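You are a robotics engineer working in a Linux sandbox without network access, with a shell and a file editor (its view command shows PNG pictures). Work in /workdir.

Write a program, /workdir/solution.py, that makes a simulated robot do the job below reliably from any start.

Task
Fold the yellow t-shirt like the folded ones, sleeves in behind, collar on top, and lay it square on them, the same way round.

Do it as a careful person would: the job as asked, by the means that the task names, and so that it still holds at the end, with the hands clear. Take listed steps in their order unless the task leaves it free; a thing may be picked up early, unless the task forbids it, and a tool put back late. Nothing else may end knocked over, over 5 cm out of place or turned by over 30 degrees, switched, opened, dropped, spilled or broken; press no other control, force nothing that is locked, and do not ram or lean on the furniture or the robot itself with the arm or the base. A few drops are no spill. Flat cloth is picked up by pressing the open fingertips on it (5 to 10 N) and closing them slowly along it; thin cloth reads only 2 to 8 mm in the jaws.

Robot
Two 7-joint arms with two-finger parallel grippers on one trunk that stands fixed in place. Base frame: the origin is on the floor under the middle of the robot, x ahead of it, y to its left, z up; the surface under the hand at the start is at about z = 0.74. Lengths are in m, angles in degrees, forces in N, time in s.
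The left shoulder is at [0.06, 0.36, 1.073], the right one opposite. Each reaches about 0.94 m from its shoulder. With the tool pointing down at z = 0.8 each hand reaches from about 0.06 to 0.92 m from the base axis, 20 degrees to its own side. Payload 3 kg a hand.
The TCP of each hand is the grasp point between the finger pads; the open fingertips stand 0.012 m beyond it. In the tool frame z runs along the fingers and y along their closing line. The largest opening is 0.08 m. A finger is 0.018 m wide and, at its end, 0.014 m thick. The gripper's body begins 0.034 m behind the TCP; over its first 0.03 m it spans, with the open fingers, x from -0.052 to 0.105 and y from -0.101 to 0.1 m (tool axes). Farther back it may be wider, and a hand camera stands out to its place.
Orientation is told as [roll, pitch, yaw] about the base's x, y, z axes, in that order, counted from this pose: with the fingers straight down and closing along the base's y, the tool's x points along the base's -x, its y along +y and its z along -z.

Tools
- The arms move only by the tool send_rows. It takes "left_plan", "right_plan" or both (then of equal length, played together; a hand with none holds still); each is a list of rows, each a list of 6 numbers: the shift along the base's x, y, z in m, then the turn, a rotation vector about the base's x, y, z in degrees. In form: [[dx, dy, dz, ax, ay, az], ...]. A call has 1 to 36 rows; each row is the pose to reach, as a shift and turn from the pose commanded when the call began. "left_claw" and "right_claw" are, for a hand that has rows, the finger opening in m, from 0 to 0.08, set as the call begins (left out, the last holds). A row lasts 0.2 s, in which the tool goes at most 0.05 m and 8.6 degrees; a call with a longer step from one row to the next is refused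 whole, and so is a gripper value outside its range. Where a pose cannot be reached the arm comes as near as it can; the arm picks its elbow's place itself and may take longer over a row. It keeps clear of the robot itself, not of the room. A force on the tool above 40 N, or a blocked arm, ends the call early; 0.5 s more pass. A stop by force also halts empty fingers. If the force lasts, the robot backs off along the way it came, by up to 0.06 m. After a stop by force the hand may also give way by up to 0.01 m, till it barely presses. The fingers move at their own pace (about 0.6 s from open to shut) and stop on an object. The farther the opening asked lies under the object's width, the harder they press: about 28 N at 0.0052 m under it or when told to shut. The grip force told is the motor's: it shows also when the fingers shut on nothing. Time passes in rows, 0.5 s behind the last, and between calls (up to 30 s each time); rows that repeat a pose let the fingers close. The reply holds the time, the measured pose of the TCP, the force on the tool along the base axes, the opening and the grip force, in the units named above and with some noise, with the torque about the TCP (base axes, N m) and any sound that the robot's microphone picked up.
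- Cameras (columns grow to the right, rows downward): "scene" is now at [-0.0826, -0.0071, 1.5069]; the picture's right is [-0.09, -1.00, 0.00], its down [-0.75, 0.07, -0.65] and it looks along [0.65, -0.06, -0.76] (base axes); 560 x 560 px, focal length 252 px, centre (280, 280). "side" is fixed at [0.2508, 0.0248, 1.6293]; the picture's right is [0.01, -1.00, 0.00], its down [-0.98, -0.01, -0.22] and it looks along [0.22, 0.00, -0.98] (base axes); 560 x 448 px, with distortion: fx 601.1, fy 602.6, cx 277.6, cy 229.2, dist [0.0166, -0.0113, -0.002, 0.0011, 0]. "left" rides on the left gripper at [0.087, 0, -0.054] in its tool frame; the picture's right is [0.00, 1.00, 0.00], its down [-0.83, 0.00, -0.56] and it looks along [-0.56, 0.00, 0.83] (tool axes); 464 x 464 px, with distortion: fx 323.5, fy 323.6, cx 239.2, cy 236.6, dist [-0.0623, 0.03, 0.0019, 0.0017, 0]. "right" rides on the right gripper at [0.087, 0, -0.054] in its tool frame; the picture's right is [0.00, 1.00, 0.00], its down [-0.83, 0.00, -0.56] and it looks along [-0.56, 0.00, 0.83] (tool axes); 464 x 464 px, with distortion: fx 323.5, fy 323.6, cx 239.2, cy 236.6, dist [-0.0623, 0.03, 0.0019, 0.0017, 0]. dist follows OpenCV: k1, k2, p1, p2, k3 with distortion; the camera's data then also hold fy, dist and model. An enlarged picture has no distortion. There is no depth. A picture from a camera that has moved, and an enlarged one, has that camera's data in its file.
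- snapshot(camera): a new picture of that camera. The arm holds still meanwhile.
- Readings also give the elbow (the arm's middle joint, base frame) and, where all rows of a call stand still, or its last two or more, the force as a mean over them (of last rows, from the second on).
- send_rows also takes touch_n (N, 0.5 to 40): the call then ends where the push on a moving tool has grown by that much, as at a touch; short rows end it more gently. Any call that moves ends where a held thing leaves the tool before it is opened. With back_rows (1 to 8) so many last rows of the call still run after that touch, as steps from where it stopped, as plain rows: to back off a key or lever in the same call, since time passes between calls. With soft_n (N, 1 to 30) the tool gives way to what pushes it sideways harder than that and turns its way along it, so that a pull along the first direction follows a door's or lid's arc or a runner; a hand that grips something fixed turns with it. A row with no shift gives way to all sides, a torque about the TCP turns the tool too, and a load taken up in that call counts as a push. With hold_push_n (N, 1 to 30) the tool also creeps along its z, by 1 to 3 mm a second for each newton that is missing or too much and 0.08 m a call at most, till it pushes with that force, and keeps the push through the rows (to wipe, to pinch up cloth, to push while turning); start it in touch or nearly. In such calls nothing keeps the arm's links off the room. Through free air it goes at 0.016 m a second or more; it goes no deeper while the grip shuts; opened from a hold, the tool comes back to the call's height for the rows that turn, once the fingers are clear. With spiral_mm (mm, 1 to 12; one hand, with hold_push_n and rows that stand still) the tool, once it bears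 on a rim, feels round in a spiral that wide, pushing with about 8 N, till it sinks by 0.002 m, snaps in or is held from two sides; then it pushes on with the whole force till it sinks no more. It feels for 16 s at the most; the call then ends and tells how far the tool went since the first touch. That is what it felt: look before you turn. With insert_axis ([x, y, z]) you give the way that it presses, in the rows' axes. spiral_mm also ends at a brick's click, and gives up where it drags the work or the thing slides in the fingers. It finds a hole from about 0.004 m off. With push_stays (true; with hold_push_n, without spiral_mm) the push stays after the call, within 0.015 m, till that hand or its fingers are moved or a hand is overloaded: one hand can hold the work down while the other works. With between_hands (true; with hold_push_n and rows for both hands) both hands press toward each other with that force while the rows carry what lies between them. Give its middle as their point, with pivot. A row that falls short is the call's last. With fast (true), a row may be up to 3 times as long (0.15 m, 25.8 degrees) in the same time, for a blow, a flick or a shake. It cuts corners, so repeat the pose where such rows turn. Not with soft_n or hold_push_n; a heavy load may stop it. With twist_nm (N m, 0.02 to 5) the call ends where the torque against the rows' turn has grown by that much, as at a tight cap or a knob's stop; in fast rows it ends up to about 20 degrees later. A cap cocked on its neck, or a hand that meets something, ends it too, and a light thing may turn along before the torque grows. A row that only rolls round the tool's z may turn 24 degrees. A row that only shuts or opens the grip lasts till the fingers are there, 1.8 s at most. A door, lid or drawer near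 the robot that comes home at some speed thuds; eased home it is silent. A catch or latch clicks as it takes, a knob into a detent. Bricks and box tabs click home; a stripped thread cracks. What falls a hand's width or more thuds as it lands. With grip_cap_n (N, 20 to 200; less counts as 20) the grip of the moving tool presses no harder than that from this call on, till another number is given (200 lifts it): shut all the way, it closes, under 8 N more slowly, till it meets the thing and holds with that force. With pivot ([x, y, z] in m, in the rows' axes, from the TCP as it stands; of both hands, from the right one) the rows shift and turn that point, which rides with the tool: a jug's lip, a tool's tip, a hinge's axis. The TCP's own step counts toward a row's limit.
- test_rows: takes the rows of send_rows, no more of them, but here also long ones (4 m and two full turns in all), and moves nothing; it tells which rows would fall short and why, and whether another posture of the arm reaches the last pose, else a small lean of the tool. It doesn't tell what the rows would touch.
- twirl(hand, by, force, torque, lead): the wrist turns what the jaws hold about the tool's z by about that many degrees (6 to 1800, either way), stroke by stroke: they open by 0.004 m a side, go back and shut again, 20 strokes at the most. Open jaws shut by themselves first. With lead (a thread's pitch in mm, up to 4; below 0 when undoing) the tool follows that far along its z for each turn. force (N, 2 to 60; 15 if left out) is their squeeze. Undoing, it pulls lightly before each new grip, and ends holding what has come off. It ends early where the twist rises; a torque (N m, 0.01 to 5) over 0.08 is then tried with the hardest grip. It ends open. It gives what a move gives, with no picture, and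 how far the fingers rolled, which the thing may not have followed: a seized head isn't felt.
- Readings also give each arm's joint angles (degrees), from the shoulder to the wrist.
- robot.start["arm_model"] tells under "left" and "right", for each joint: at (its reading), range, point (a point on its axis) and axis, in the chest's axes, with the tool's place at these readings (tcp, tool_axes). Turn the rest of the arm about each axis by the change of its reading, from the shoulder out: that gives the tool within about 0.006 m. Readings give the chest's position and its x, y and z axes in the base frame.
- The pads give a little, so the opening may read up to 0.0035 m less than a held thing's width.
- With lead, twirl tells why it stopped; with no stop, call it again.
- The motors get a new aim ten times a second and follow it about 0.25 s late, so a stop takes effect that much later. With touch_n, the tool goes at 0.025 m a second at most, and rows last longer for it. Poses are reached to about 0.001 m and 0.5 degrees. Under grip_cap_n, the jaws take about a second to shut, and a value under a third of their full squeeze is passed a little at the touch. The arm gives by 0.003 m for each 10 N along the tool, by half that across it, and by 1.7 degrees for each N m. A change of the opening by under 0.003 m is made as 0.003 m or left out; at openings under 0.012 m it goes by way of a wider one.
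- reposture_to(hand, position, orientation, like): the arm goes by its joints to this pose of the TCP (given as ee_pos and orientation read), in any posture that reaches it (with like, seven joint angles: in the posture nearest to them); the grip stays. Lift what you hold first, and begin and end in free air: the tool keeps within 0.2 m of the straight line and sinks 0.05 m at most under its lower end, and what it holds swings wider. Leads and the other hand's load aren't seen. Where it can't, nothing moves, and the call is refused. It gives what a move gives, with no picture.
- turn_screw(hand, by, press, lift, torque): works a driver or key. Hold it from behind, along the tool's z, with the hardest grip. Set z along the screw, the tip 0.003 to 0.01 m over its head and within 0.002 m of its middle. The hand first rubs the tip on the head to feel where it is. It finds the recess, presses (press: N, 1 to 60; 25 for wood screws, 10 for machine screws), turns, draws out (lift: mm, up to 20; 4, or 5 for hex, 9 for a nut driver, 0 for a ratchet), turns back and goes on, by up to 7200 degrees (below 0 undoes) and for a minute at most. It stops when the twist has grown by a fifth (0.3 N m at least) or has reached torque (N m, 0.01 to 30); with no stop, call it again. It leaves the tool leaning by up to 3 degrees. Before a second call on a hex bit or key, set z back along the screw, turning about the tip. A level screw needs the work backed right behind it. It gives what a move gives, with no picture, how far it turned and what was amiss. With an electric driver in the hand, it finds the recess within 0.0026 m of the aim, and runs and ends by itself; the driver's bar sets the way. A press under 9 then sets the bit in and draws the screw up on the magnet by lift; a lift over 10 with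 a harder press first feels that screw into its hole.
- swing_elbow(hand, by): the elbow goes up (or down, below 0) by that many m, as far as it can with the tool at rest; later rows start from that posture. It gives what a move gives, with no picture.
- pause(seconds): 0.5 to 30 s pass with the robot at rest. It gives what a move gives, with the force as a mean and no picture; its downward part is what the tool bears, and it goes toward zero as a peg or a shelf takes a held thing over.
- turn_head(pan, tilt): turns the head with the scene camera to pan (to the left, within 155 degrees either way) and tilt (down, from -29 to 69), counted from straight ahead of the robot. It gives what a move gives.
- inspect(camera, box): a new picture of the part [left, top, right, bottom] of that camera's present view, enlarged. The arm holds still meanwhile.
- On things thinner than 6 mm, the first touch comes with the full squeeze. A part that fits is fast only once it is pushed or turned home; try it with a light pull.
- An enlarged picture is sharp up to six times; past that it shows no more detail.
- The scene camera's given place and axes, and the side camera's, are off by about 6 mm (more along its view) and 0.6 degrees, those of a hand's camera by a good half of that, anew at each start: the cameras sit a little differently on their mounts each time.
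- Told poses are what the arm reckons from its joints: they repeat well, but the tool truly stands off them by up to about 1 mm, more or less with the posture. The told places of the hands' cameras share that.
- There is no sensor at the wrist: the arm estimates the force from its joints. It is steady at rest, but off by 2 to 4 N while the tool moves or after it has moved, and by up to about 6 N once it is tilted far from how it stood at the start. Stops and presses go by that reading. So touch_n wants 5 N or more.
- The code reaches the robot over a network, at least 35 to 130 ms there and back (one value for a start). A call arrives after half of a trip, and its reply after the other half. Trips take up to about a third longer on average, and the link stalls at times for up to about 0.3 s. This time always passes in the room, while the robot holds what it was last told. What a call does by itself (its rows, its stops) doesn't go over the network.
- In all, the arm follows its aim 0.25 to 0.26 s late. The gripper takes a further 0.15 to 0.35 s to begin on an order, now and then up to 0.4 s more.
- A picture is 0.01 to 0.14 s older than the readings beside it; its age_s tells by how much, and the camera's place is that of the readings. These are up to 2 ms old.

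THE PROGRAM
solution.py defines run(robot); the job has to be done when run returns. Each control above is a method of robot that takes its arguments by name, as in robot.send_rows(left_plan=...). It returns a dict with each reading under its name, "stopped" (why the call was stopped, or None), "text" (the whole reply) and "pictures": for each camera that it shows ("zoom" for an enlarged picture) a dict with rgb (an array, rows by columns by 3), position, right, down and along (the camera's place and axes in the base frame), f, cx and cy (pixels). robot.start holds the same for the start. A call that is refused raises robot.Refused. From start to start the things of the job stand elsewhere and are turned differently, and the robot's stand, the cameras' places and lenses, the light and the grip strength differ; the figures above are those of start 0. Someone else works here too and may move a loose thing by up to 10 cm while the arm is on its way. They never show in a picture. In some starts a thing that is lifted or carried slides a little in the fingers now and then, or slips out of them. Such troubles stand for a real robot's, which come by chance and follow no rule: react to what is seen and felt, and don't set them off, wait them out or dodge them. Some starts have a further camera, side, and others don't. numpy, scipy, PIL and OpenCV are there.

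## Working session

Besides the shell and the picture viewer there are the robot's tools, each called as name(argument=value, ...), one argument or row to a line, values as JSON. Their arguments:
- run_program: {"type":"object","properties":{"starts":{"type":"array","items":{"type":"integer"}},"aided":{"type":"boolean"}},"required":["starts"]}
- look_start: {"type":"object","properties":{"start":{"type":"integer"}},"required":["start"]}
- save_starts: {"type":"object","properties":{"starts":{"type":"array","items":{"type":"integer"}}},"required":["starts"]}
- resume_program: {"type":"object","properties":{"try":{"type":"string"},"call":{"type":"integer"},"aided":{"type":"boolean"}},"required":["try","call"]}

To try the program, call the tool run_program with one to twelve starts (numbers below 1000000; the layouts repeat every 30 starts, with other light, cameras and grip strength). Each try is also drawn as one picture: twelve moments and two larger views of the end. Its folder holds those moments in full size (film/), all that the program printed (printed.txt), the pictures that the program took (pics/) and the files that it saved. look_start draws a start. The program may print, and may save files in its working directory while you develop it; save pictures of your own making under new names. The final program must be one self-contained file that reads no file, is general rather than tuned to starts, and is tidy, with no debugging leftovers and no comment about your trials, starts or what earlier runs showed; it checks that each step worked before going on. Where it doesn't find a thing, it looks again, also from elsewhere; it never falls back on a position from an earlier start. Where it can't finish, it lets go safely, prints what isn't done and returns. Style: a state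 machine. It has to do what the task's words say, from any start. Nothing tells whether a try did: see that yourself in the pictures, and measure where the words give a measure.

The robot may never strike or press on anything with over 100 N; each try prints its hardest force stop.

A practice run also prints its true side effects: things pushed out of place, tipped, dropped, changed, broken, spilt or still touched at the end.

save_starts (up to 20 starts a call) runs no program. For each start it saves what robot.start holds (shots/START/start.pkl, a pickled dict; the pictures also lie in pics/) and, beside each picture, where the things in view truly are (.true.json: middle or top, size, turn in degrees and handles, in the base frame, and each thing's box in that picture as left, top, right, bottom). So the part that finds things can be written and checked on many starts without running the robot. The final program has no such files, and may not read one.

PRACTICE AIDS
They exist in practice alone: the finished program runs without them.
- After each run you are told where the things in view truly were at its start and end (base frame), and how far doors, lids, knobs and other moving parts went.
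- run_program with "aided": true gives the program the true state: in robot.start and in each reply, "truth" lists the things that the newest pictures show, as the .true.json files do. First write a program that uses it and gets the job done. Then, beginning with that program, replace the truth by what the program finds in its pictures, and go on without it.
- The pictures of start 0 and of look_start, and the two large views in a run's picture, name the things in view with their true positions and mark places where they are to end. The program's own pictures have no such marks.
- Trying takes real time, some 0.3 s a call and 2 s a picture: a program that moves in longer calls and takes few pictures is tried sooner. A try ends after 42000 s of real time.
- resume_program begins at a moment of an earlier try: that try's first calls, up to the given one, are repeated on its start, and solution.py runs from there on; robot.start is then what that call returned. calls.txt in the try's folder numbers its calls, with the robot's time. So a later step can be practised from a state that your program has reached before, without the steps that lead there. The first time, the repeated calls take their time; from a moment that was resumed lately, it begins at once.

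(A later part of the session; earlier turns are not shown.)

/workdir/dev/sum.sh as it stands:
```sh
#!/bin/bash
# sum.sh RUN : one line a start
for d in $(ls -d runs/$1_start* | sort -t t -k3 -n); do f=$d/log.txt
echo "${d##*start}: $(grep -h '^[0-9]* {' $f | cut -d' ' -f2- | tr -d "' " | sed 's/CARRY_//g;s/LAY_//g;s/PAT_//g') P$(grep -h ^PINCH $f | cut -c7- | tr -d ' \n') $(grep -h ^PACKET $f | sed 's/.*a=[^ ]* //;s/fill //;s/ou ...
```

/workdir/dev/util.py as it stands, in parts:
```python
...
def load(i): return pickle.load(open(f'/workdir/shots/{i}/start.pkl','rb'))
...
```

View /workdir/pics/m.png

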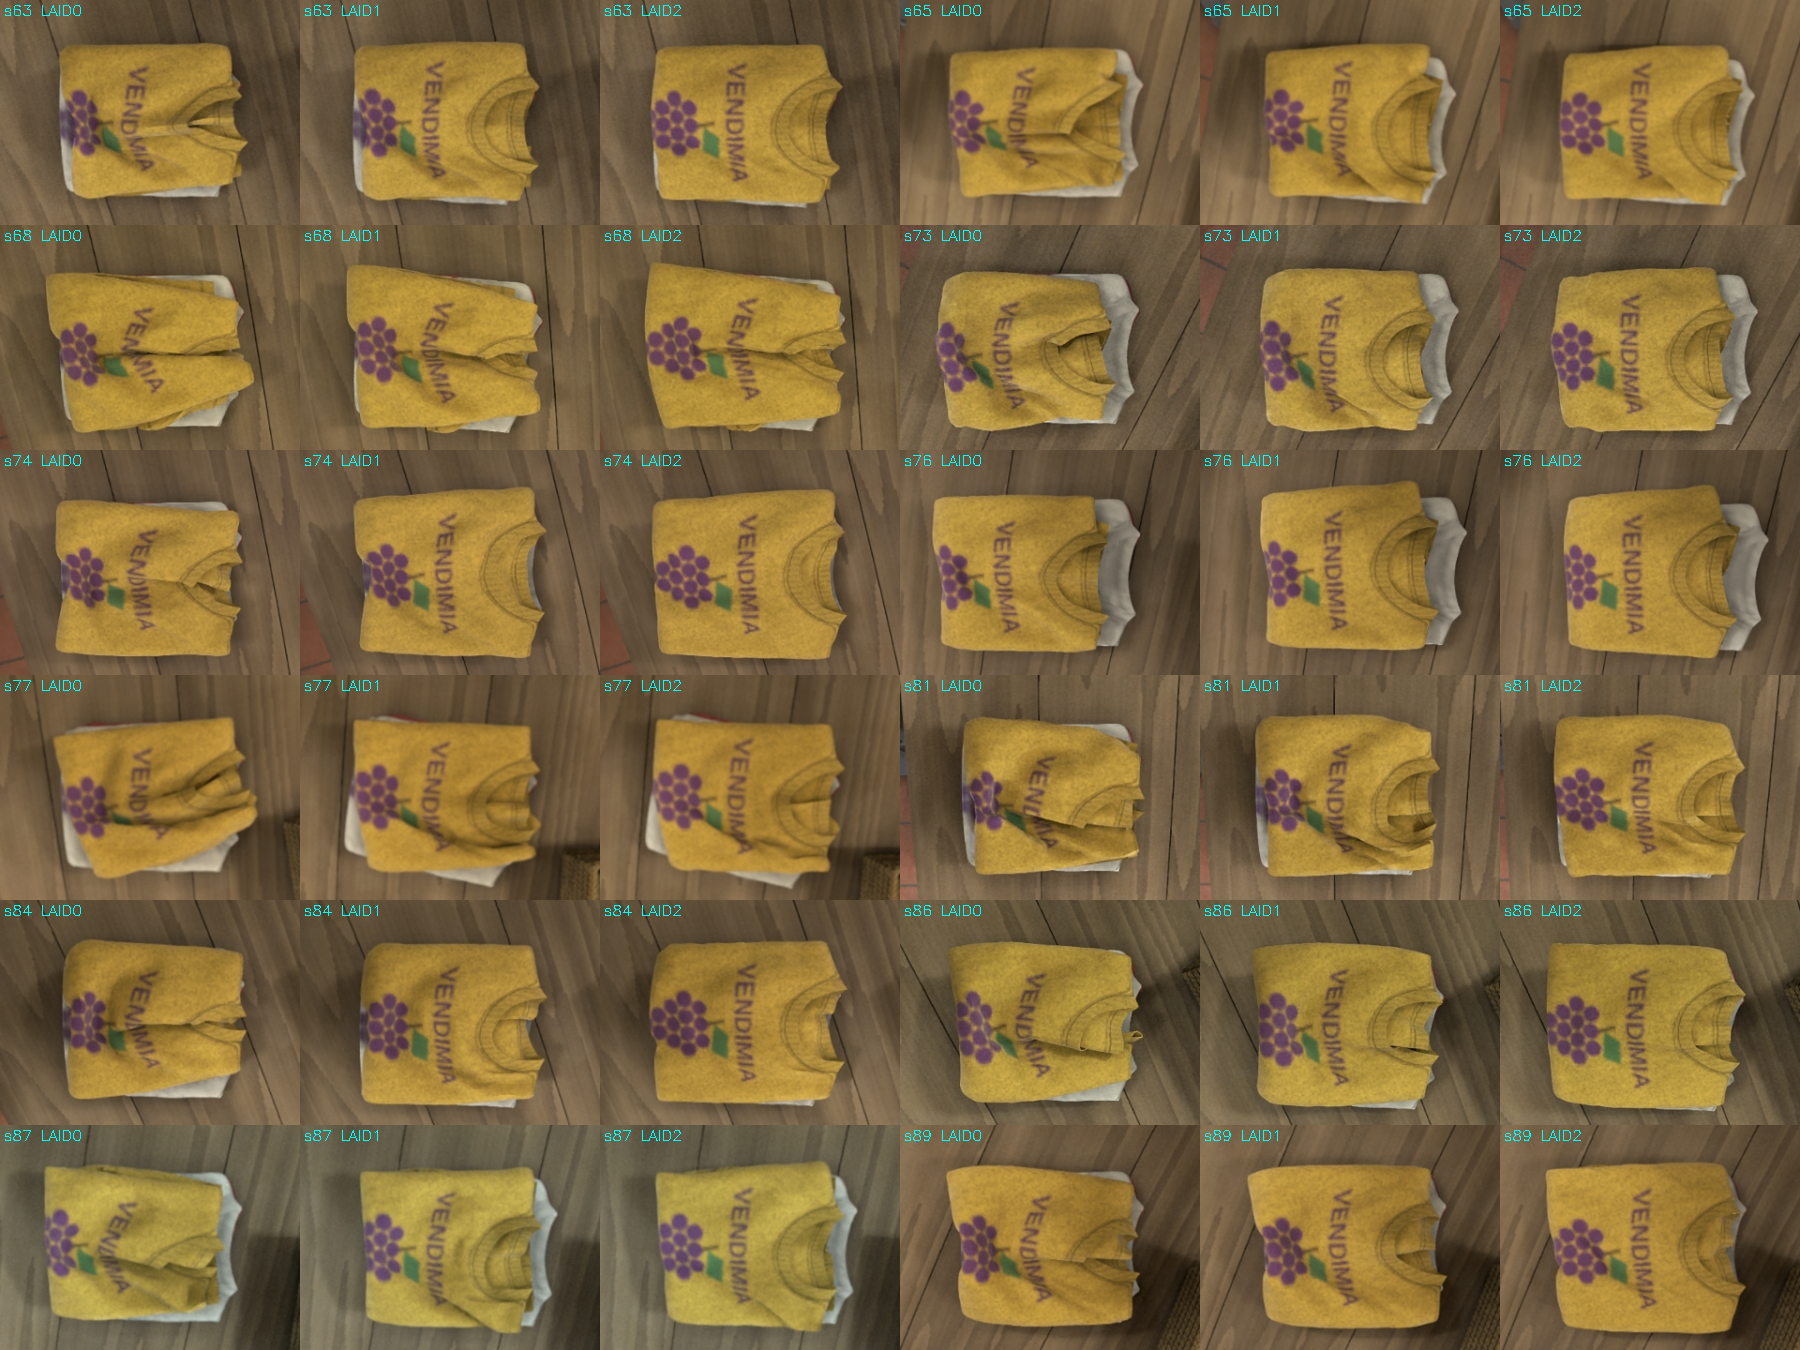

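```bash
cd /workdir; grep -h '!!' runs/022_start63/log.txt | cut -c1-400; echo; sed -n '/STATE pick_up/,$p' runs/022_start77/log.txt | cut -c1-220 | head -40; echo; grep -E '^(STATE|REACH|FIT|closeup|PINCH)' runs/022_start84/log.txt | tr '\n' ';'; echo; dev/sum.sh 013; dev/sum.sh 019
```

```text
#53 send t=98.9 w=1097 | l [0.294,0.198,0.849] [0,0,-1] Fz=-0.8 gap=23.8 g=0 E=[0.12,0.44,1.38] !! stopped in row 16 (left hand): the arm was blocked (forearm on something outside); the commanded pose is now the measured one

STATE pick_up
#68 send t=112.4 w=956 right_=0.062 | r [0.476,-0.093,0.851] [0,0,95] Fz=0.3 gap=61.7 g=0 E=[0.2,-0.29,1.36] 
#69 snapshot {'camera': 'right'}
closeup [ 0.004 -0.005] 0.984
#70 send t=113.7 w=969 | r [0.479,-0.08,0.77] [0,0,94] Fz=0.4 gap=61.7 g=0 E=[0.26,-0.26,1.32] 
#71 send t=115.6 w=1028 hold_p=7.0 | r [0.479,-0.08,0.764] [0,0,94] Fz=6.7 gap=61.7 g=0 E=[0.26,-0.26,1.31] 
#72 send t=118.7 w=1128 hold_p=7.0 right_=0.0 | r [0.48,-0.08,0.762] [0,0,94] Fz=6.4 gap=7.4 g=14 E=[0.26,-0.26,1.31] 
#73 send t=119.9 w=1169 | r [0.48,-0.08,0.762] [0,0,94] Fz=6.6 gap=7.4 g=14 E=[0.26,-0.26,1.31] 
PINCH [7.4]
#74 send t=122.4 w=1243 | r [0.38,-0.088,1.005] [0,0,94] Fz=-2.1 gap=7.4 g=14 E=[0.03,-0.34,1.4] 
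STATE carry
#75 send t=128.8 w=1408 | r [0.715,-0.451,1.004] [0,0,-95] Fz=-0.6 gap=6.7 g=11 E=[0.26,-0.38,1.33] 
#76 inspect {'camera': 'scene', 'box': [317, 218, 422, 323]}
HEAD (array([0., 0.]), 0.0)
STATE lay_down
#77 send t=133.3 w=1597 | r [0.48,-0.427,0.811] [0,0,-96] Fz=1.8 gap=6.7 g=11 E=[0.21,-0.38,1.36] 
#78 send t=134.3 w=1627 right_=0.024 | r [0.48,-0.427,0.811] [0,0,-96] Fz=1.5 gap=23.8 g=0 E=[0.21,-0.38,1.36] 
#79 send t=136.1 w=1676 | r [0.469,-0.426,0.871] [0,0,-96] Fz=-1.1 gap=23.8 g=0 E=[0.14,-0.37,1.39] 
#80 repo t=137.8 w=1681 | r [0.543,-0.493,1.066] [0,23,-96] Fz=-1.1 gap=23.8 g=0 E=[0.12,-0.38,1.39] 
#81 snapshot {'camera': 'right'}
LAID d=[0.013 0.005] a=12.7 0.208x0.160 fill 0.94 out 0.009 off 0.041 bare 1 top 0.834
TRUTH on mid [0.005 0.005] [[0.086, 0.007], [0.13, -0.001], [0.028, 0.063], [-0.017, 0.051], [0.094, 0.02]] top 0.834 open 0.22
STATE flatten
#82 send t=141.7 w=1701 right_=0.05 | r [0.563,-0.43,0.82] [0,0,7] Fz=0.5 gap=49.8 g=0 E=[0.24,-0.4,1.34] 
#83 send t=143.7 w=1766 hold_p=5 | r [0.563,-0.43,0.814] [0,0,7] Fz=2.6 gap=49.8 g=0 E=[0.25,-0.4,1.34] 
#84 send t=145.0 w=1814 right_=0.08 | r [0.563,-0.43,0.814] [0,0,7] Fz=2.6 gap=79.6 g=0 E=[0.24,-0.4,1.34] 
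#85 send t=146.0 w=1843 | r [0.562,-0.431,0.86] [0,0,7] Fz=0.0 gap=79.6 g=0 E=[0.21,-0.39,1.36] 
#86 send t=147.2 w=1853 right_=0.05 | r [0.562,-0.43,0.861] [0,0,7] Fz=-0.5 gap=49.8 g=0 E=[0.21,-0.4,1.36] 
#87 send t=148.5 w=1870 right_=0.05 | r [0.615,-0.424,0.821] [0,0,7] Fz=0.9 gap=49.8 g=0 E=[0.27,-0.4,1.32] 
#88 send t=150.4 w=1936 hold_p=5 | r [0.614,-0.424,0.814] [0,0,7] Fz=1.2 gap=49.8 g=0 E=[0.27,-0.4,1.32] 
#89 send t=151.8 w=1978 right_=0.08 | r [0.614,-0.424,0.815] [0,0,7] Fz=0.8 gap=79.6 g=0 E=[0.27,-0.4,1.32] 
#90 send t=152.9 w=2006 | r [0.615,-0.424,0.861] [0,0,7] Fz=0.1 gap=79.6 g=0 E=[0.24,-0.4,1.34] 
#91 send t=154.5 w=2016 right_=0.05 | r [0.615,-0.423,0.861] [0,0,7] Fz=0.4 gap=49.8 g=0 E=[0.24,-0.4,1.34] 
#92 repo t=156.7 w=2018 | r [0.57,-0.489,1.066] [0,23,-83] Fz=-0.3 gap=49.8 g=0 E=[0.15,-0.39,1.38] 
#93 snapshot {'camera': 'right'}
LAID d=[0.011 0.008] a=14.0 0.208x0.168 fill 0.97 out 0.005 off 0.042 bare 0 top 0.83
TRUTH on mid [0.006 0.005] [[0.086, 0.007], [0.13, -0.002], [0.025, 0.069], [-0.019, 0.052], [0.1, 0.019]] top 0.83 open 0.23
#94 send t=160.2 w=2032 right_=0.08 | r [0.475,-0.462,0.823] [0,0,9] Fz=1.1 gap=79.6 g=0 E=[0.2,-0.36,1.37] 
#95 send t=162.2 w=2083 hold_p=12.0 | r [0.476,-0.462,0.807] [0,0,8] Fz=3.9 gap=79.6 g=0 E=[0.22,-0.36,1.36] 
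#96 send t=163.6 w=2116 right_=0.08 | r [0.469,-0.42,0.823] [0,0,8] Fz=2.1 gap=79.6 g=0 E=[0.19,-0.35,1.37] 

STATE find_pile;STATE find_shirt;STATE fold_side;REACH -0.235;closeup [-0.013  0.007] 0.996;closeup [-0.017  0.017] 0.995;PINCH [3.8, 3.1];STATE check_side;FIT [] 0.741;FIT [1] 0.979;STATE fold_side;REACH -0.061;closeup [-0.01   0.015] 0.996;closeup [-0.013  0.015] 0.996;PINCH [3.6, 2.5];STATE check_side;FIT [1] 0.646;FIT [1, -1] 0.97;STATE fold_half;REACH 0.012;STATE pull_nearer;FIT [1, -1] 0.971;closeup [-0.01   0.016] 0.993;closeup [-0.007  0.013] 0.992;PINCH [3.4, 3.2];STATE check_side;FIT [1] 0.649;FIT [1, -1] 0.958;STATE fold_half;REACH -0.028;closeup [0.007 0.   ] 0.992;closeup [ 0.008 -0.007] 0.988;PINCH [4.0, 2.5];STATE check_half;FIT [1, -1] 0.42;STATE find_packet;STATE confirm_pile;STATE pick_up;closeup [ 0.004 -0.007] 0.993;PINCH [5.6];STATE carry;STATE lay_down;STATE flatten;STATE check_pile;
0: {OPENING:0.05} P[3.4,3.1][4.8,3.6][2.4,2.9][6.7] 220x187 0.98 => d=[ 026 -001] a=-1.7 212x183 0.96 
1: {OPENING:0.06} P[3.4,2.1][3.8,3.1][2.7,2.8][8.3] 221x195 0.98 => d=[ 024 -004] a=-4.6 209x182 0.97 1 
2: {} P[4.0,3.0][3.6,3.3][2.6,3.0][8.3] 216x178 0.98 => d=[033 002] a=5.8 202x173 0.95 
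3: {OPENING:0.08} P[2.7,3.1][3.7,3.1][2.4,2.7][8.2] 220x182 0.97 => d=[ 032 -007] a=-5.7 203x169 0.94 
4: {OPENING:0.06,LEAN:25} P[4.0,4.0][4.2,2.7][3.7,2.9][7.5] 218x182 0.97 => d=[039 008] a=2.4 193x167 0.95 
9: {LEAN:25} P[2.4,3.4][3.1,3.1][2.4,3.1][8.8] 208x188 0.98 => d=[ 041 -004] a=-1.7 195x178 0.93 
10: {OPENING:0.08,LEAN:25} P[4.1,3.6][3.4,3.1][3.1,2.7][10.4] 220x186 0.98 => d=[037 001] a=0.6 203x175 0.95 
11: {DRAG:-0.02} P[2.5,3.1][3.1,3.1][2.5,2.7][6.7] 215x179 0.97 => d=[ 039 -002] a=-1.8 209x167 0.97 
12: {DRAG:0.05} P[3.5,3.1][3.5,3.0][3.2,2.9][7.3] 209x170 0.99 => d=[ 035 -0. ] a=-0.9 203x176 0.97 
17: {DRAG:0.05,LEAN:25,OPENING:0.06} P[3.4,3.4][3.4,2.9][3.4,2.9][6.5] 214x189 0.98 => d=[0.04 002] a=-1.3 196x177 0.95 
22: {OPENING:0.06,COVER:008} P[3.6,3.4][3.4,3.2][3.2,2.9][8.4] 213x183 0.98 => d=[036 012] a=7.6 203x173 0.96 
23: {HEIGHT:045} P[2.6,3.0][3.8,3.4][3.0,3.0][9.1] 214x192 0.98 => d=[ 031 -005] a=-3.6 202x166 0.96 
33: {} P[4.2,3.0][3.4,3.0][2.7,5.3][4.6][5.3][6.5] 211x180 0.97 top 784 => d=[032 016] a=4.5 205x194 0.90 out 014 off 049 bare 1 top 836 => d=[039 015] a=-0.4 206x219 0.87 out 010 off 049 bare 1 top 823 => d=[034 008] a=5.1 202x201 0.89 out 009 off 054 bare 1 top 831 => d=[038 006] a=2.2 199x208 0.90 out 009 off 054 bare 1 top 822 => d=[044 009] a=7.9 218x196 0.86 out 008 off 061 bare 1 top 831 => d=[047 005] a=4.8 200x207 0.86 out 010 off 068 bare 1 top 826 
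35: {OPENING:036} P[3.6,3.1][3.4,3.4][1.7,2.8][4.8][4.5][6.7] 222x173 0.98 top 781 => d=[027 009] a=-1.5 209x197 0.90 out 008 off 036 bare 1 top 828 => d=[024 012] a=-2.7 211x196 0.91 out 004 off 034 top 818 => d=[031 008] a=10.7 209x190 0.90 out 005 off 056 bare 1 top 836 => d=[027 007] a=7.4 214x198 0.87 out 009 off 045 top 822 => d=[031 005] a=-1.9 217x210 0.88 out 005 off 037 top 824 => d=[0.03 004] a=-4.0 222x212 0.88 out 005 off 038 top 816 2 
38: {ROWS:(0.3,0.05,-0.19,-0.43)} P[3.6,3.0][4.0,3.6][3.0,3.0][7.3] 218x183 0.98 top 0.78 => d=[ 022 -003] a=1.0 215x174 0.95 out 003 off 028 bare 1 top 828 => d=[ 019 -002] a=1.2 220x182 0.94 out 001 off 022 top 819 
43: {OPENING:036,ROWS:(0.3,0.05,-0.19,-0.43)} P[4.0,4.3][4.0,3.0][3.0,2.0][4.6][7.9][7.9] 222x191 0.98 top 778 => d=[ 036 -001] a=6.9 201x191 0.85 out 010 off 059 bare 1 top 836 => d=[ 036 -002] a=3.3 201x197 0.87 out 008 off 053 bare 1 top 827 => d=[033 001] a=-9.0 201x197 0.86 out 005 off 061 bare 1 top 827 => d=[ 031 -001] a=-14.3 204x203 0.88 out 004 off 068 bare 1 top 824 => d=[ 033 -003] a=2.2 195x200 0.89 out 004 off 050 bare 1 top 827 => d=[ 0.03 -005] a=0.0 204x204 0.87 out 003 off 039 bare 1 top 826 
44: {BITE:042} P[3.4,3.1][2.8,3.1][3.1,2.8][4.7][4.7] 224x192 0.97 top 776 => d=[023 004] a=1.3 215x196 0.90 out 008 off 029 bare 1 top 0.83 => d=[021 006] a=2.1 216x201 0.90 out 011 off 028 bare 1 top 0.82 => d=[029 007] a=1.6 219x201 0.90 out 006 off 034 bare 1 top 821 => d=[0.02 008] a=1.2 220x208 0.89 out 008 off 023 top 817 1 
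46: {BITE:042,OPENING:036} P[3.1,3.1][3.5,2.7][2.7,7.0][6.6][4.3][3.9] 221x199 0.97 top 782 => d=[022 001] a=-10.3 219x182 0.91 out 015 off 042 bare 1 top 832 => d=[ 011 -001] a=-10.7 223x193 0.90 out 015 off 030 top 819 => d=[ 036 -004] a=9.4 220x189 0.88 out 011 off 054 bare 1 top 834 => d=[ 035 -006] a=8.7 219x200 0.89 out 006 off 053 bare 1 top 817 1 TROUBLE fold_half the cloth was not carried over;TROUBLE lay_down the shirt does not lie folded with its front on top;TROUBLE find_packet the shirt does not lie folded with its front on top;TROUBLE find_packet the shirt does not lie folded with its front on top;TROUBLE find_packet the shirt does not lie folded with its front on top;TROUBLE find_packet the shirt does not lie folded with its front on top;TROUBLE find_packet the shirt does not lie folded with its front on top;TROUBLE find_packet the shirt does not lie folded with its front on top;TROUBLE find_packet the shirt does not lie folded with its front on top;
47: {PAT:12} P[4.1,3.1][4.1,3.4][3.1,3.1][7.4][4.7][6.7] 223x197 0.98 top 779 => d=[019 003] a=2.8 218x186 0.96 out 002 off 026 top 824 => d=[018 004] a=3.5 226x190 0.94 out 001 off 025 top 816 => d=[024 009] a=7.8 209x196 0.90 out 005 off 046 bare 1 top 835 => d=[022 008] a=6.5 206x199 0.91 out 007 off 042 bare 1 top 819 => d=[031 011] a=2.8 206x198 0.93 out 006 off 044 bare 1 top 827 => d=[028 011] a=2.6 206x201 0.93 out 010 off 042 bare 1 top 0.82 
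51: {PRE:1} P[3.0,3.7][2.6,2.9][2.2,2.6][3.8][4.6][4.8] 224x183 0.97 top 783 222x182 0.97 top 782 => d=[ 055 -006] a=32.2 218x210 0.80 out 005 off 129 bare 1 top 828 => d=[ 059 -001] a=38.2 205x211 0.81 out 006 off 154 bare 1 top 0.82 => d=[044 009] a=39.0 225x209 0.81 out 005 off 133 bare 1 top 823 => d=[039 0. ] a=12.7 218x207 0.83 out 008 off 065 bare 1 top 814 TROUBLE lay_down the shirt does not lie folded with its front on top;TROUBLE find_packet the shirt does not lie folded with its front on top;TROUBLE find_packet the shirt does not lie folded with its front on top;TROUBLE find_packet the shirt does not lie folded with its front on top;TROUBLE find_packet the shirt does not lie folded with its front on top;TROUBLE find_packet the shirt does not lie folded with its front on top;TROUBLE find_packet the shirt does not lie folded with its front on top;TROUBLE find_packet the shirt does not lie folded with its front on top;
54: {PRE:1,BITE:042} P[4.1,3.2][3.8,3.4] TROUBLE fold_half a hand did not get where it was sent;TROUBLE fold_half a hand did not get where it was sent;TROUBLE fold_half a hand did not get where it was sent;TROUBLE fold_half a hand did not get where it was sent;TROUBLE fold_half a hand did not get where it was sent;TROUBLE fold_half a hand did not get where it was sent;TROUBLE fold_half a hand did not get where it was sent;
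56: {} P[4.0,3.6][3.6,2.9][2.7,2.9][5.3][4.8][4.8] 226x194 0.97 top 776 => d=[0.02 002] a=2.1 212x177 0.93 out 002 off 028 bare 1 top 826 => d=[018 003] a=4.0 220x182 0.93 out 003 off 026 top 815 => d=[032 001] a=-0.8 223x182 0.89 out 011 off 034 bare 1 top 834 => d=[031 003] a=0.9 224x192 0.87 out 010 off 034 bare 1 top 816 => d=[029 005] a=4.5 219x193 0.89 out 010 off 038 bare 1 top 835 => d=[028 005] a=5.6 218x197 0.89 out 010 off 040 bare 1 top 817 
57: {DRAG:0.03} P[2.8,3.2][3.2,3.2][2.4,2.4][6.6][3.8][4.6] 221x186 0.97 top 781 => d=[ 013 -0.01 ] a=-5.0 208x178 0.95 out 002 off 029 top 826 => d=[ 013 -0.01 ] a=-5.9 218x187 0.94 out 003 off 025 top 815 => d=[029 008] a=2.7 216x201 0.90 out 006 off 037 bare 1 top 836 => d=[025 008] a=0.5 213x202 0.91 out 005 off 031 bare 1 top 821 => d=[036 007] a=11.3 216x206 0.88 out 006 off 062 bare 1 top 838 => d=[034 004] a=12.9 214x212 0.87 out 004 off 064 bare 1 top 825 
59: {PRE:1,OPENING:036} P[3.0,3.8][2.7,3.2][3.2,3.0][5.7][8.4][7.3] 228x191 0.97 top 778 232x189 0.96 top 777 => d=[029 008] a=6.7 218x173 0.91 out 009 off 042 bare 1 top 0.84 => d=[0.03 008] a=3.2 211x180 0.91 out 007 off 041 bare 1 top 832 => d=[0.03 0.01] a=9.5 200x184 0.90 out 007 off 058 bare 1 top 839 => d=[026 009] a=7.6 210x184 0.89 out 006 off 046 bare 1 top 826 => d=[034 018] a=8.3 206x204 0.86 out 007 off 058 bare 1 top 833 => d=[029 017] a=4.9 215x203 0.86 out 014 off 042 bare 1 top 821 
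```

View /workdir/runs/022_start77/film.png

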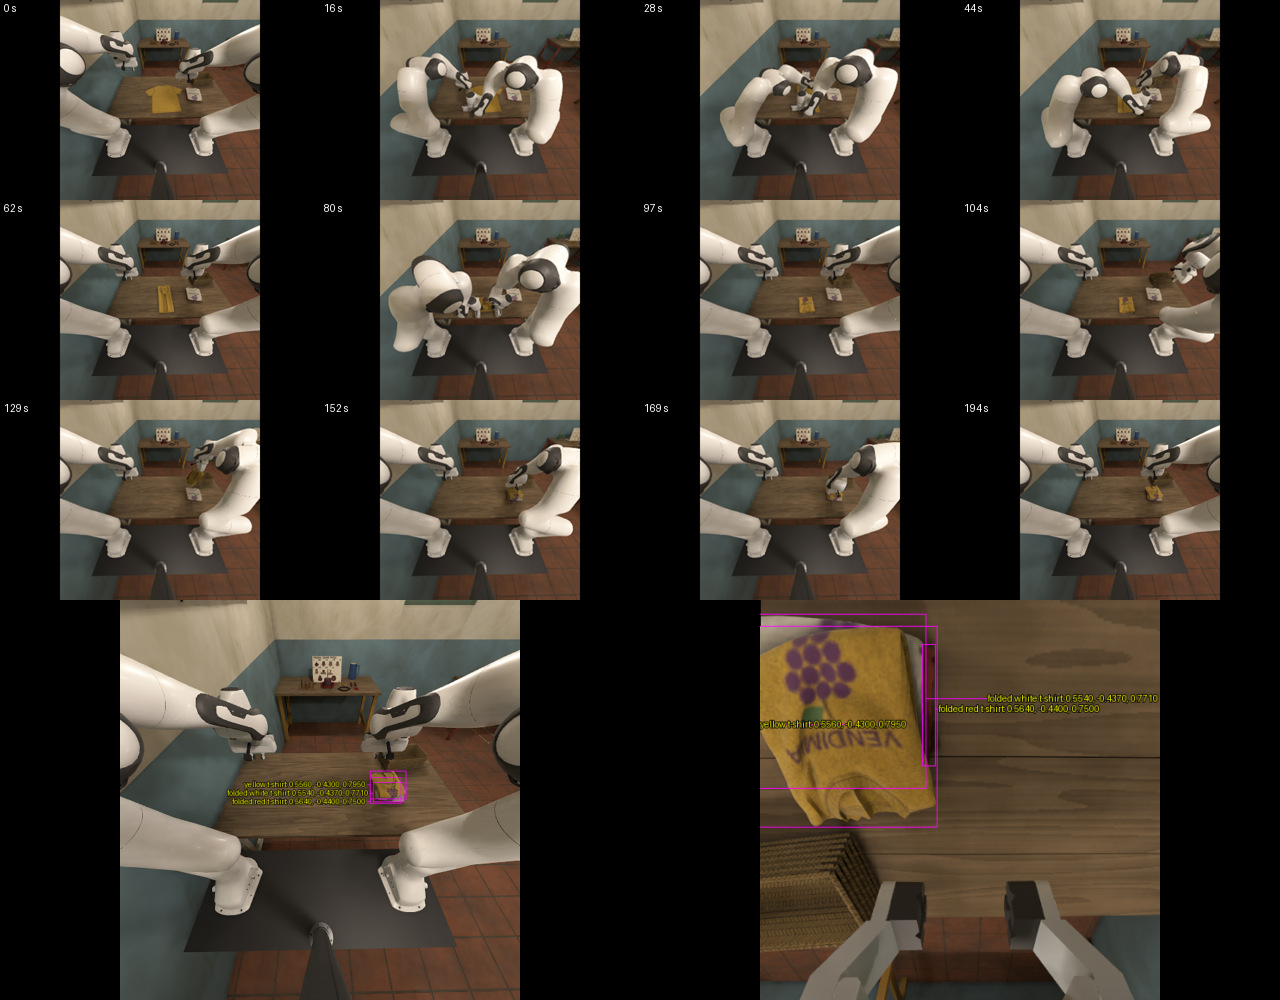

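```bash
cd /workdir; grep -H '!!' runs/01[3-9]*/log.txt runs/02*/log.txt | cut -c6-330; echo; sed -n '/STATE fold_half/,/STATE find_packet/p' runs/022_start63/log.txt | cut -c1-260
```

```text
013_start1/log.txt:#51 send t=82.0 w=1332 | l [0.283,0.125,0.838] [11,-12,-71] Fz=-0.2 gap=23.7 g=0 E=[0.1,0.27,1.38] | r [0.287,-0.098,0.838] [-10,-12,71] Fz=-0.9 gap=23.7 g=0 E=[0.08,-0.25,1.38] !! stopped in row 4 (left hand): the arm was blocked (arm near the other arm); the commanded pose is now the measured one
019_start35/log.txt:#84 send t=146.4 w=1841 hold_p=18.0 | r [0.379,-0.379,0.798] [-1,0,9] Fz=3.1 gap=35.6 g=0 E=[0.17,-0.35,1.38] !! stopped in row 5 (right hand): the force on the tool passed its limit at 44 N (the readings are from after the stop); the commanded pose is now the measured one
019_start35/log.txt:#117 send t=211.1 w=3210 hold_p=18.0 | r [0.376,-0.405,0.799] [-1,0,21] Fz=3.2 gap=36.1 g=0 E=[0.17,-0.36,1.38] !! stopped in row 6 (right hand): the force on the tool passed its limit at 42 N (the readings are from after the stop); the commanded pose is now the measured one
019_start44/log.txt:#117 send t=209.9 w=3269 hold_p=18.0 | r [0.384,-0.52,0.797] [-2,0,-14] Fz=4.4 gap=79.7 g=0 E=[0.18,-0.41,1.37] !! stopped in row 7 (right hand): the force on the tool passed its limit at 42 N (the readings are from after the stop); the commanded pose is now the measured one
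019_start46/log.txt:#83 send t=149.2 w=2026 hold_p=18.0 | r [0.421,-0.602,0.8] [1,0,0] Fz=2.3 gap=35.9 g=0 E=[0.2,-0.44,1.36] !! stopped in row 7 (right hand): the force on the tool passed its limit at 40 N (the readings are from after the stop); the commanded pose is now the measured one
022_start63/log.txt:#53 send t=98.9 w=1097 | l [0.294,0.198,0.849] [0,0,-1] Fz=-0.8 gap=23.8 g=0 E=[0.12,0.44,1.38] !! stopped in row 16 (left hand): the arm was blocked (forearm on something outside); the commanded pose is now the measured one

STATE fold_half
#41 repo t=73.3 w=733 | r [0.562,-0.145,1.095] [0,23,-81] Fz=0.1 gap=20.3 g=0 E=[0.12,-0.31,1.39] 
#42 snapshot {'camera': 'right'}
#43 repo t=76.8 w=740 | r [0.53,-0.3,1.03] [0,0,0] Fz=0.0 gap=20.3 g=0 E=[0.09,-0.35,1.4] 
REACH -0.075
#44 send t=81.1 w=745 left_c=0.034 right_=0.034 | l [0.719,0.036,0.826] [0,0,-79] Fz=0.1 gap=33.9 g=0 E=[0.34,0.26,1.21] | r [0.749,-0.126,0.825] [0,0,101] Fz=-0.4 gap=34.3 g=0 E=[0.35,-0.3,1.21] 
#45 snapshot {'camera': 'left'}
closeup [0.004 0.006] 0.992
#46 snapshot {'camera': 'right'}
closeup [ 0.004 -0.007] 0.987
#47 send t=82.5 w=755 | l [0.724,0.042,0.763] [0,0,-80] Fz=-0.3 gap=33.9 g=0 E=[0.35,0.25,1.17] | r [0.754,-0.133,0.763] [0,0,101] Fz=0.1 gap=34.3 g=0 E=[0.36,-0.3,1.18] 
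#48 send t=84.5 w=791 hold_p=7.0 | l [0.724,0.041,0.758] [0,0,-80] Fz=6.9 gap=34.3 g=0 E=[0.35,0.25,1.16] | r [0.754,-0.132,0.756] [0,0,101] Fz=5.8 gap=34.3 g=0 E=[0.37,-0.3,1.17] 
#49 send t=86.1 w=830 hold_p=7.0 left_c=0.0 right_=0.0 | l [0.724,0.041,0.758] [0,0,-80] Fz=7.8 gap=2.8 g=37 E=[0.35,0.25,1.16] | r [0.754,-0.132,0.756] [0,0,101] Fz=7.3 gap=2.8 g=38 E=[0.37,-0.3,1.17] 
PINCH [2.8, 2.8]
#50 send t=90.3 w=925 | l [0.349,-0.027,0.778] [15,-11,-82] Fz=0.7 gap=2.8 g=37 E=[0.15,0.16,1.32] | r [0.384,-0.202,0.777] [-15,-11,104] Fz=0.3 gap=2.8 g=37 E=[0.3,-0.43,1.29] 
#51 send t=92.2 w=972 left_c=0.024 right_=0.024 | l [0.349,-0.028,0.777] [15,-11,-82] Fz=1.2 gap=23.8 g=0 E=[0.14,0.16,1.32] | r [0.384,-0.202,0.777] [-15,-12,104] Fz=0.8 gap=23.8 g=0 E=[0.3,-0.44,1.29] 
#52 send t=93.9 w=1008 | l [0.295,-0.039,0.774] [16,-12,-83] Fz=-1.3 gap=23.8 g=0 E=[0.09,0.14,1.31] | r [0.336,-0.21,0.774] [-15,-11,104] Fz=0.6 gap=23.8 g=0 E=[0.27,-0.36,1.32] 
#53 send t=98.9 w=1097 | l [0.294,0.198,0.849] [0,0,-1] Fz=-0.8 gap=23.8 g=0 E=[0.12,0.44,1.38] !! stopped in row 16 (left hand): the arm was blocked (forearm on something outside); the commanded pose is now the measured one
#54 repo t=101.7 w=1152 | l [0.53,0.3,1.03] [0,0,0] Fz=0.0 gap=23.8 g=0 E=[0.09,0.36,1.4] 
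#55 repo t=104.9 w=1198 | r [0.53,-0.299,1.031] [0,0,0] Fz=-0.8 gap=23.8 g=0 E=[0.09,-0.35,1.4] 
STATE check_half
#56 snapshot {'camera': 'scene'}
#57 inspect {'camera': 'scene', 'box': [221, 239, 345, 363]}
FIT [1, -1] 0.44
HALF 0.022 0.54
STATE find_packet
```

```bash
cd /workdir; sed -n 50,56p runs/022_start63/calls.txt | cut -c1-600; for f in runs/022*/log.txt runs/019*/log.txt; do echo -n "${f:5:11} "; sed -n '/STATE fold_half/,/STATE check_half/p' $f | grep -A2 'left_c=0.024' | tail -2 | sed 's/ w=[0-9]*//;s/Fz=[^ ]* gap=[^ ]* g=[^ ]* //g' | cut -c1-170 | tr '\n' ' '; echo; done
```

```text
50 90.3 s send_rows
51 92.2 s send_rows
52 93.9 s send_rows
53 98.9 s send_rows
54 101.7 s reposture_to
55 104.9 s reposture_to
56 105.0 s snapshot
022_start63 #52 send t=93.9 | l [0.295,-0.039,0.774] [16,-12,-83] E=[0.09,0.14,1.31] | r [0.336,-0.21,0.774] [-15,-11,104] E=[0.27,-0.36,1.32]  #53 send t=98.9 | l [0.294,0.198,0.849] [0,0,-1] E=[0.12,0.44,1.38] !! stopped in row 16 (left hand): the arm was blocked (forearm on something outside); the commanded po 
022_start65 #50 send t=78.5 | l [0.278,0.11,0.775] [15,-11,-101] E=[0.18,0.21,1.34] | r [0.242,-0.051,0.773] [-15,-12,86] E=[0.18,-0.23,1.35]  #51 send t=81.4 | l [0.28,0.13,0.793] [14,-11,-101] E=[0.14,0.19,1.34] | r [0.242,-0.121,0.81] [-15,-12,85] E=[0.18,-0.34,1.38]  
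022_start68 #51 send t=91.6 | l [0.258,-0.058,0.817] [15,-12,-86] E=[0.1,0.19,1.35] | r [0.278,-0.241,0.797] [-15,-12,100] E=[0.13,-0.29,1.38]  #52 send t=94.6 | l [0.257,0.151,0.843] [8,-10,-55] E=[0.11,0.36,1.4]  
022_start73 #52 send t=91.7 | l [0.289,0.076,0.834] [15,-12,-91] E=[0.11,0.26,1.38] | r [0.301,-0.103,0.834] [-15,-12,95] E=[0.13,-0.28,1.38]  #53 send t=98.0 | l [0.29,0.2,0.85] [0,0,0] E=[0.22,0.35,1.36] | r [0.302,-0.2,0.85] [0,0,0] E=[0.23,-0.35,1.35]  
022_start74 #53 send t=105.0 | l [0.23,0.01,0.799] [16,-11,-97] E=[0.05,0.18,1.34] | r [0.224,-0.166,0.786] [-16,-11,90] E=[0.04,-0.21,1.36]  #54 send t=107.9 | l [0.229,0.043,0.808] [16,-11,-97] E=[0.15,0.22,1.35] | r [0.224,-0.166,0.786] [-16,-11,90] E=[0.04,-0.21,1.36]  
022_start76 #51 send t=88.8 | l [0.279,0.001,0.774] [15,-12,-83] E=[0.05,0.12,1.3] | r [0.321,-0.166,0.775] [-16,-12,104] E=[0.25,-0.29,1.33]  #52 send t=96.2 | l [0.279,0.199,0.85] [0,0,0] E=[0.21,0.35,1.36] | r [0.322,-0.201,0.85] [0,0,0] E=[0.23,-0.36,1.35]  
022_start77 #50 send t=84.8 | l [0.254,0.006,0.834] [15,-11,-90] E=[0.07,0.22,1.37] | r [0.265,-0.163,0.834] [-15,-12,96] E=[0.06,-0.27,1.39]  #51 send t=88.4 | l [0.254,0.107,0.842] [15,-12,-90] E=[0.12,0.31,1.39] | r [0.265,-0.176,0.838] [-15,-12,96] E=[0.07,-0.28,1.39]  
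022_start81 #63 send t=106.2 | l [0.316,0.158,0.774] [15,-11,-84] E=[0.19,0.22,1.34] | r [0.337,-0.018,0.774] [-15,-12,102] E=[0.18,-0.19,1.32]  #64 send t=112.6 | l [0.317,0.2,0.851] [0,0,0] E=[0.24,0.36,1.35] | r [0.336,-0.2,0.85] [0,0,0] E=[0.05,-0.28,1.39]  
022_start84 #69 send t=115.6 | l [0.264,0.056,0.833] [15,-12,-76] E=[0.14,0.29,1.38] | r [0.32,-0.108,0.834] [-15,-12,110] E=[0.16,-0.31,1.38]  #70 send t=122.7 | l [0.264,0.187,0.846] [3,-7,-26] E=[0.04,0.17,1.34] | r [0.32,-0.192,0.849] [-1,-6,29] E=[0.22,-0.35,1.36]  
022_start86 #50 send t=84.8 | l [0.266,-0.007,0.834] [16,-12,-75] E=[0.13,0.25,1.37] | r [0.326,-0.186,0.834] [-15,-12,111] E=[0.2,-0.41,1.36]  #51 send t=91.6 | l [0.266,0.199,0.85] [0,0,0] E=[0.17,0.31,1.37]  
022_start87 #51 send t=89.3 | l [0.304,0.066,0.834] [15,-12,-87] E=[0.1,0.24,1.38] | r [0.316,-0.114,0.834] [-15,-11,98] E=[0.14,-0.29,1.38]  #52 send t=95.9 | l [0.304,0.199,0.849] [0,0,0] E=[-0.05,0.21,1.34] | r [0.317,-0.2,0.85] [0,0,0] E=[0.23,-0.35,1.35]  
022_start89 #53 send t=95.8 | l [0.256,-0.025,0.834] [15,-12,-79] E=[0.1,0.22,1.37] | r [0.302,-0.206,0.833] [-16,-12,107] E=[0.11,-0.31,1.39]  #54 send t=98.6 | l [0.256,0.148,0.846] [10,-11,-59] E=[0.1,0.36,1.4]  
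019_start33 #50 send t=91.3 | l [0.303,-0.025,0.774] [15,-12,-84] E=[0.1,0.14,1.32] | r [0.334,-0.199,0.774] [-15,-12,102] E=[0.26,-0.32,1.33]  #51 send t=97.6 | l [0.302,0.2,0.85] [0,0,0] E=[0.2,0.31,1.37]  
019_start35 #50 send t=87.5 | l [0.284,0.111,0.775] [15,-12,-103] E=[0.19,0.22,1.33] | r [0.251,-0.051,0.774] [-16,-12,84] E=[0.18,-0.24,1.35]  #51 send t=90.5 | l [0.284,0.131,0.793] [15,-12,-103] E=[0.15,0.2,1.35] | r [0.251,-0.121,0.809] [-16,-12,84] E=[0.19,-0.36,1.37]  
019_start38 #50 send t=83.8 | l [0.255,-0.066,0.834] [15,-11,-85] E=[0.1,0.21,1.36] | r [0.282,-0.243,0.834] [-16,-12,101] E=[0.11,-0.34,1.4]  #51 send t=87.6 | l [0.256,0.173,0.847] [3,-7,-29] E=[0.03,0.17,1.34]  
019_start43 #52 send t=87.2 | l [0.289,0.082,0.834] [15,-12,-92] E=[0.11,0.26,1.38] | r [0.292,-0.103,0.833] [-15,-12,95] E=[0.13,-0.28,1.38]  #53 send t=91.3 | l [0.29,0.163,0.846] [15,-12,-92] E=[0.22,0.37,1.36] | r [0.292,-0.162,0.845] [-15,-12,95] E=[0.22,-0.38,1.36]  
019_start44 #52 send t=87.1 | l [0.233,0.022,0.798] [15,-12,-98] E=[0.09,0.19,1.35] | r [0.225,-0.164,0.788] [-15,-12,89] E=[0.04,-0.21,1.36]  #53 send t=89.3 | l [0.233,0.064,0.811] [16,-12,-98] E=[0.16,0.23,1.36] | r [0.225,-0.165,0.788] [-15,-12,89] E=[0.04,-0.21,1.36]  
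019_start46 
019_start47 #50 send t=84.3 | l [0.257,0.01,0.834] [15,-11,-89] E=[0.07,0.22,1.37] | r [0.272,-0.178,0.834] [-15,-12,97] E=[0.06,-0.27,1.39]  #51 send t=87.0 | l [0.256,0.098,0.841] [15,-12,-89] E=[0.12,0.3,1.39] | r [0.272,-0.184,0.839] [-15,-12,97] E=[-0.04,-0.25,1.36]  
019_start51 #52 send t=90.5 | l [0.322,0.16,0.775] [15,-11,-85] E=[0.2,0.22,1.34] | r [0.335,-0.017,0.774] [-15,-11,101] E=[0.18,-0.19,1.33]  #53 send t=94.3 | l [0.322,0.193,0.837] [6,-10,-48] E=[0.19,0.33,1.37] | r [0.334,-0.165,0.835] [-7,-11,64] E=[0.12,-0.3,1.39]  
019_start54 
019_start56 #50 send t=92.2 | l [0.274,-0.0,0.834] [15,-12,-76] E=[0.12,0.25,1.37] | r [0.329,-0.181,0.834] [-15,-12,110] E=[0.19,-0.4,1.37]  #51 send t=96.1 | l [0.274,0.178,0.847] [3,-7,-27] E=[0.04,0.16,1.34]  
019_start57 #50 send t=89.8 | l [0.297,0.049,0.834] [16,-12,-87] E=[0.09,0.23,1.37] | r [0.316,-0.129,0.834] [-15,-12,99] E=[0.16,-0.31,1.38]  #51 send t=96.9 | l [0.297,0.2,0.85] [0,0,0] E=[0.22,0.36,1.36] | r [0.316,-0.199,0.851] [0,0,0] E=[0.23,-0.36,1.35]  
019_start59 #52 send t=90.4 | l [0.254,-0.034,0.834] [16,-12,-78] E=[0.11,0.23,1.37] | r [0.299,-0.206,0.834] [-15,-11,108] E=[0.11,-0.31,1.39]  #53 send t=97.4 | l [0.255,0.199,0.85] [0,0,0] E=[0.16,0.3,1.38]  
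```

```bash
cd /workdir; for f in runs/022*/log.txt; do echo "${f:5:11} "; sed -n '/STATE fold_side/,/STATE fold_half/p' $f | grep -A2 'left_c=0.02 ' | grep -v -e 'left_c' -e '^--' | sed 's/ w=[0-9]*//;s/Fz=[^ ]* gap=[^ ]* g=[^ ]* //g;s/send //;s/E=[^ ]* *//g' | cut -c1-130 | paste - - ; done; python3 - <<'E'
import pickle,glob
f=sorted(glob.glob('shots/*/start.pkl'))[0]
s=pickle.load(open(f,'rb'))
import json
m=s['arm_model']
print(json.dumps(m['right'],default=str)[:1800])
print(s['text'][-600:])
E
```

```text
022_start63 
#21 t=31.5 | l [0.722,-0.092,0.786] [0,0,71] | r [0.354,-0.107,0.79] [0,0,11] 	#22 t=35.4 | l [0.722,0.2,0.899] [0,0,0] | r [0.354,-0.2,0.85] [0,0,0] 
#35 t=61.9 | l [0.351,-0.102,0.826] [0,0,6] | r [0.711,-0.014,0.83] [0,0,-55] 	#36 t=65.0 | l [0.352,0.2,0.85] [0,0,0] | r [0.711,-0.2,0.9] [0,0,0] 
022_start65 
#19 t=26.2 | l [0.661,-0.067,0.826] [0,0,56] | r [0.304,0.02,0.826] [0,0,-5] 	#20 t=29.4 | l [0.66,0.2,0.9] [0,0,0] | r [0.304,-0.201,0.85] [0,0,0] 
#33 t=50.1 | l [0.299,0.03,0.826] [0,0,-10] | r [0.671,0.018,0.832] [0,0,-71] 	#34 t=53.5 | l [0.299,0.2,0.85] [0,0,0] | r [0.672,-0.2,0.899] [0,0,0] 
022_start68 
#20 t=36.5 | l [0.697,-0.131,0.826] [0,0,70] | r [0.325,-0.142,0.826] [0,0,10] 	#21 t=40.5 | l [0.697,0.2,0.9] [0,0,0] | r [0.325,-0.2,0.85] [0,0,0] 
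#34 t=63.0 | l [0.323,-0.137,0.826] [0,0,4] | r [0.688,-0.058,0.831] [0,0,-58] 	#35 t=66.4 | l [0.323,0.2,0.85] [0,0,0] | r [0.687,-0.199,0.9] [0,0,0] 
022_start73 
#21 t=33.6 | l [0.721,-0.032,0.826] [0,0,65] | r [0.351,-0.006,0.827] [0,0,4] 	#22 t=36.7 | l [0.721,0.199,0.9] [0,0,0] | r [0.352,-0.2,0.85] [0,0,0] 
#35 t=62.1 | l [0.351,-0.002,0.826] [0,0,-2] | r [0.718,0.044,0.831] [0,0,-63] 	#36 t=65.3 | l [0.351,0.2,0.85] [0,0,0] | r [0.719,-0.2,0.9] [0,0,0] 
022_start74 
#22 t=40.6 | l [0.648,-0.135,0.826] [0,0,61] | r [0.281,-0.082,0.826] [0,0,0] 	#23 t=44.3 | l [0.648,0.2,0.9] [0,0,0] | r [0.281,-0.199,0.85] [0,0,0] 
#36 t=71.6 | l [0.28,-0.075,0.826] [0,0,-6] | r [0.65,-0.059,0.831] [0,0,-66] 	#37 t=74.9 | l [0.28,0.2,0.85] [0,0,0] | r [0.65,-0.2,0.9] [0,0,0] 
022_start76 
#20 t=34.0 | l [0.69,-0.047,0.826] [0,0,73] | r [0.324,-0.08,0.826] [0,0,13] 	#21 t=37.6 | l [0.69,0.2,0.9] [0,0,0] | r [0.324,-0.2,0.85] [0,0,0] 
#34 t=58.8 | l [0.316,-0.066,0.826] [0,0,8] | r [0.674,0.03,0.831] [0,0,-53] 	#35 t=62.0 | l [0.316,0.2,0.851] [0,0,0] | r [0.674,-0.199,0.9] [0,0,0] 
022_start77 
#19 t=30.2 | l [0.692,-0.098,0.826] [0,0,64] | r [0.322,-0.078,0.826] [0,0,5] 	#20 t=33.5 | l [0.691,0.2,0.9] [0,0,0] | r [0.322,-0.199,0.85] [0,0,0] 
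#33 t=55.1 | l [0.318,-0.062,0.826] [0,0,-1] | r [0.69,-0.015,0.831] [0,0,-61] 	#34 t=58.5 | l [0.318,0.198,0.85] [0,0,0] | r [0.69,-0.2,0.901] [0,0,0] 
022_start81 
#21 t=29.5 | l [0.727,0.093,0.826] [0,0,72] | r [0.359,0.073,0.825] [0,0,11] 	#22 t=33.1 | l [0.727,0.2,0.9] [0,0,0] | r [0.359,-0.2,0.85] [0,0,0] 
#35 t=54.6 | l [0.354,0.05,0.766] [0,0,6] | r [0.676,0.15,0.77] [0,0,-54] 	#36 t=58.3 | l [0.354,0.199,0.85] [0,0,0] | r [0.676,-0.2,0.9] [0,0,0] 
022_start84 
#19 t=30.8 | l [0.747,0.072,0.826] [0,0,80] | r [0.381,0.003,0.826] [0,0,20] 	#20 t=34.6 | l [0.747,0.199,0.901] [0,0,0] | r [0.382,-0.2,0.85] [0,0,0] 
#33 t=57.2 | l [0.389,-0.013,0.766] [0,0,14] | r [0.689,0.13,0.771] [0,0,-45] 	#34 t=60.5 | l [0.388,0.2,0.85] [0,0,0] | r [0.689,-0.2,0.9] [0,0,0] 
022_start86 
#19 t=27.9 | l [0.716,0.005,0.826] [0,0,80] | r [0.355,-0.077,0.825] [0,0,21] 	#20 t=31.4 | l [0.716,0.199,0.9] [0,0,0] | r [0.355,-0.2,0.85] [0,0,0] 
#33 t=57.3 | l [0.345,-0.064,0.826] [0,0,14] | r [0.683,0.08,0.83] [0,0,-46] 	#34 t=60.3 | l [0.345,0.2,0.849] [0,0,0] | r [0.684,-0.2,0.9] [0,0,0] 
022_start87 
#19 t=26.9 | l [0.735,-0.016,0.826] [0,0,70] | r [0.364,-0.023,0.826] [0,0,10] 	#20 t=30.3 | l [0.734,0.199,0.9] [0,0,0] | r [0.363,-0.2,0.85] [0,0,0] 
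#34 t=56.8 | l [0.361,-0.026,0.826] [0,0,2] | r [0.726,0.042,0.83] [0,0,-58] 	#35 t=59.8 | l [0.36,0.199,0.85] [0,0,0] | r [0.726,-0.2,0.901] [0,0,0] 
022_start89 
#22 t=39.4 | l [0.699,-0.042,0.826] [0,0,78] | r [0.334,-0.097,0.826] [0,0,18] 	#23 t=43.0 | l [0.699,0.199,0.901] [0,0,0] | r [0.334,-0.2,0.85] [0,0,0] 
#36 t=68.0 | l [0.332,-0.096,0.826] [0,0,11] | r [0.681,0.029,0.83] [0,0,-49] 	#37 t=71.0 | l [0.332,0.2,0.85] [0,0,0] | r [0.681,-0.2,0.901] [0,0,0] 
{"at": [11.27, 0.87, 4.48, 126.05, -0.1, 53.09, 15.79], "range": [[-164.0, 164.0], [-99.0, 99.0], [-164.0, 164.0], [6.0, 174.0], [-164.0, 164.0], [-33.0, 179.0], [-209.0, 119.0]], "point": [[0.06, -0.36, 0.0], [0.06, -0.36, 0.0], [0.0647, -0.3591, 0.316], [0.1441, -0.3367, 0.3147], [0.4872, -0.2397, 0.15], [0.4872, -0.2397, 0.15], [0.5719, -0.2157, 0.043]], "axis": [[0.0, 0.0, 1.0], [-0.1955, 0.9807, 0.0], [0.0149, 0.003, 0.9999], [-0.2715, 0.9624, 0.0012], [0.7693, 0.2178, -0.6006], [-0.2725, 0.9622, -0.0001], [-0.0001, -0.0002, -1.0]], "slides": [false, false, false, false, false, false, false], "tcp": [0.5719, -0.2157, -0.057], "tool_axes": [[-1.0, -0.0004, 0.0001], [-0.0004, 1.0, -0.0002], [-0.0001, -0.0002, -1.0]]}

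left_moment: [0.0, 0.0, 0.0]
left_finger_gap: 0.0799
left_grip_force: 0.0
left_joint angles: [11.8, -2.5, 5.0, 135.9, 0.1, 46.6, 16.7]
left_elbow: [0.1249, 0.3388, 1.392]
right_ee_pos: [0.572, -0.2154, 1.0161]
right_orientation: [0.0, 0.0, 0.0]
right_wrist_force: [0.0, 0.0, 0.0]
right_moment: [0.0, 0.0, 0.0]
right_finger_gap: 0.0799
right_grip_force: 0.2
right_joint angles: [11.3, 0.9, 4.5, 126.0, -0.1, 53.1, 15.8]
right_elbow: [0.1437, -0.3371, 1.3879]
chest position: [0.0001, -0.0001, 1.0728]
chest axes: [[1.0, 0.0004, 0.0], [-0.0004, 1.0, 0.0], [0.0, 0.0, 1.0]]
head pan, tilt: [-5.0, 49.1]
```

```bash
cd /workdir; python3 - <<'E'
import glob,cv2,numpy as np,re
ims=[]
for d in sorted(glob.glob('runs/022_start*')):
    z=sorted(glob.glob(d+'/pics/*zoom*.png'))[-1]
    im=cv2.resize(cv2.imread(z),(400,400))
    a=re.search(r'LAID d=\[(.*?)\] a=(\S+)',open(d+'/log.txt').read())
    cv2.putText(im,f'{d[-2:]} a={a[2]}',(3,18),0,0.6,(255,255,0),1); ims.append(im)
cv2.imwrite('pics/m.png',np.vstack([np.hstack(ims[i:i+4]) for i in range(0,12,4)]))
E
```

```text
(no output)
```

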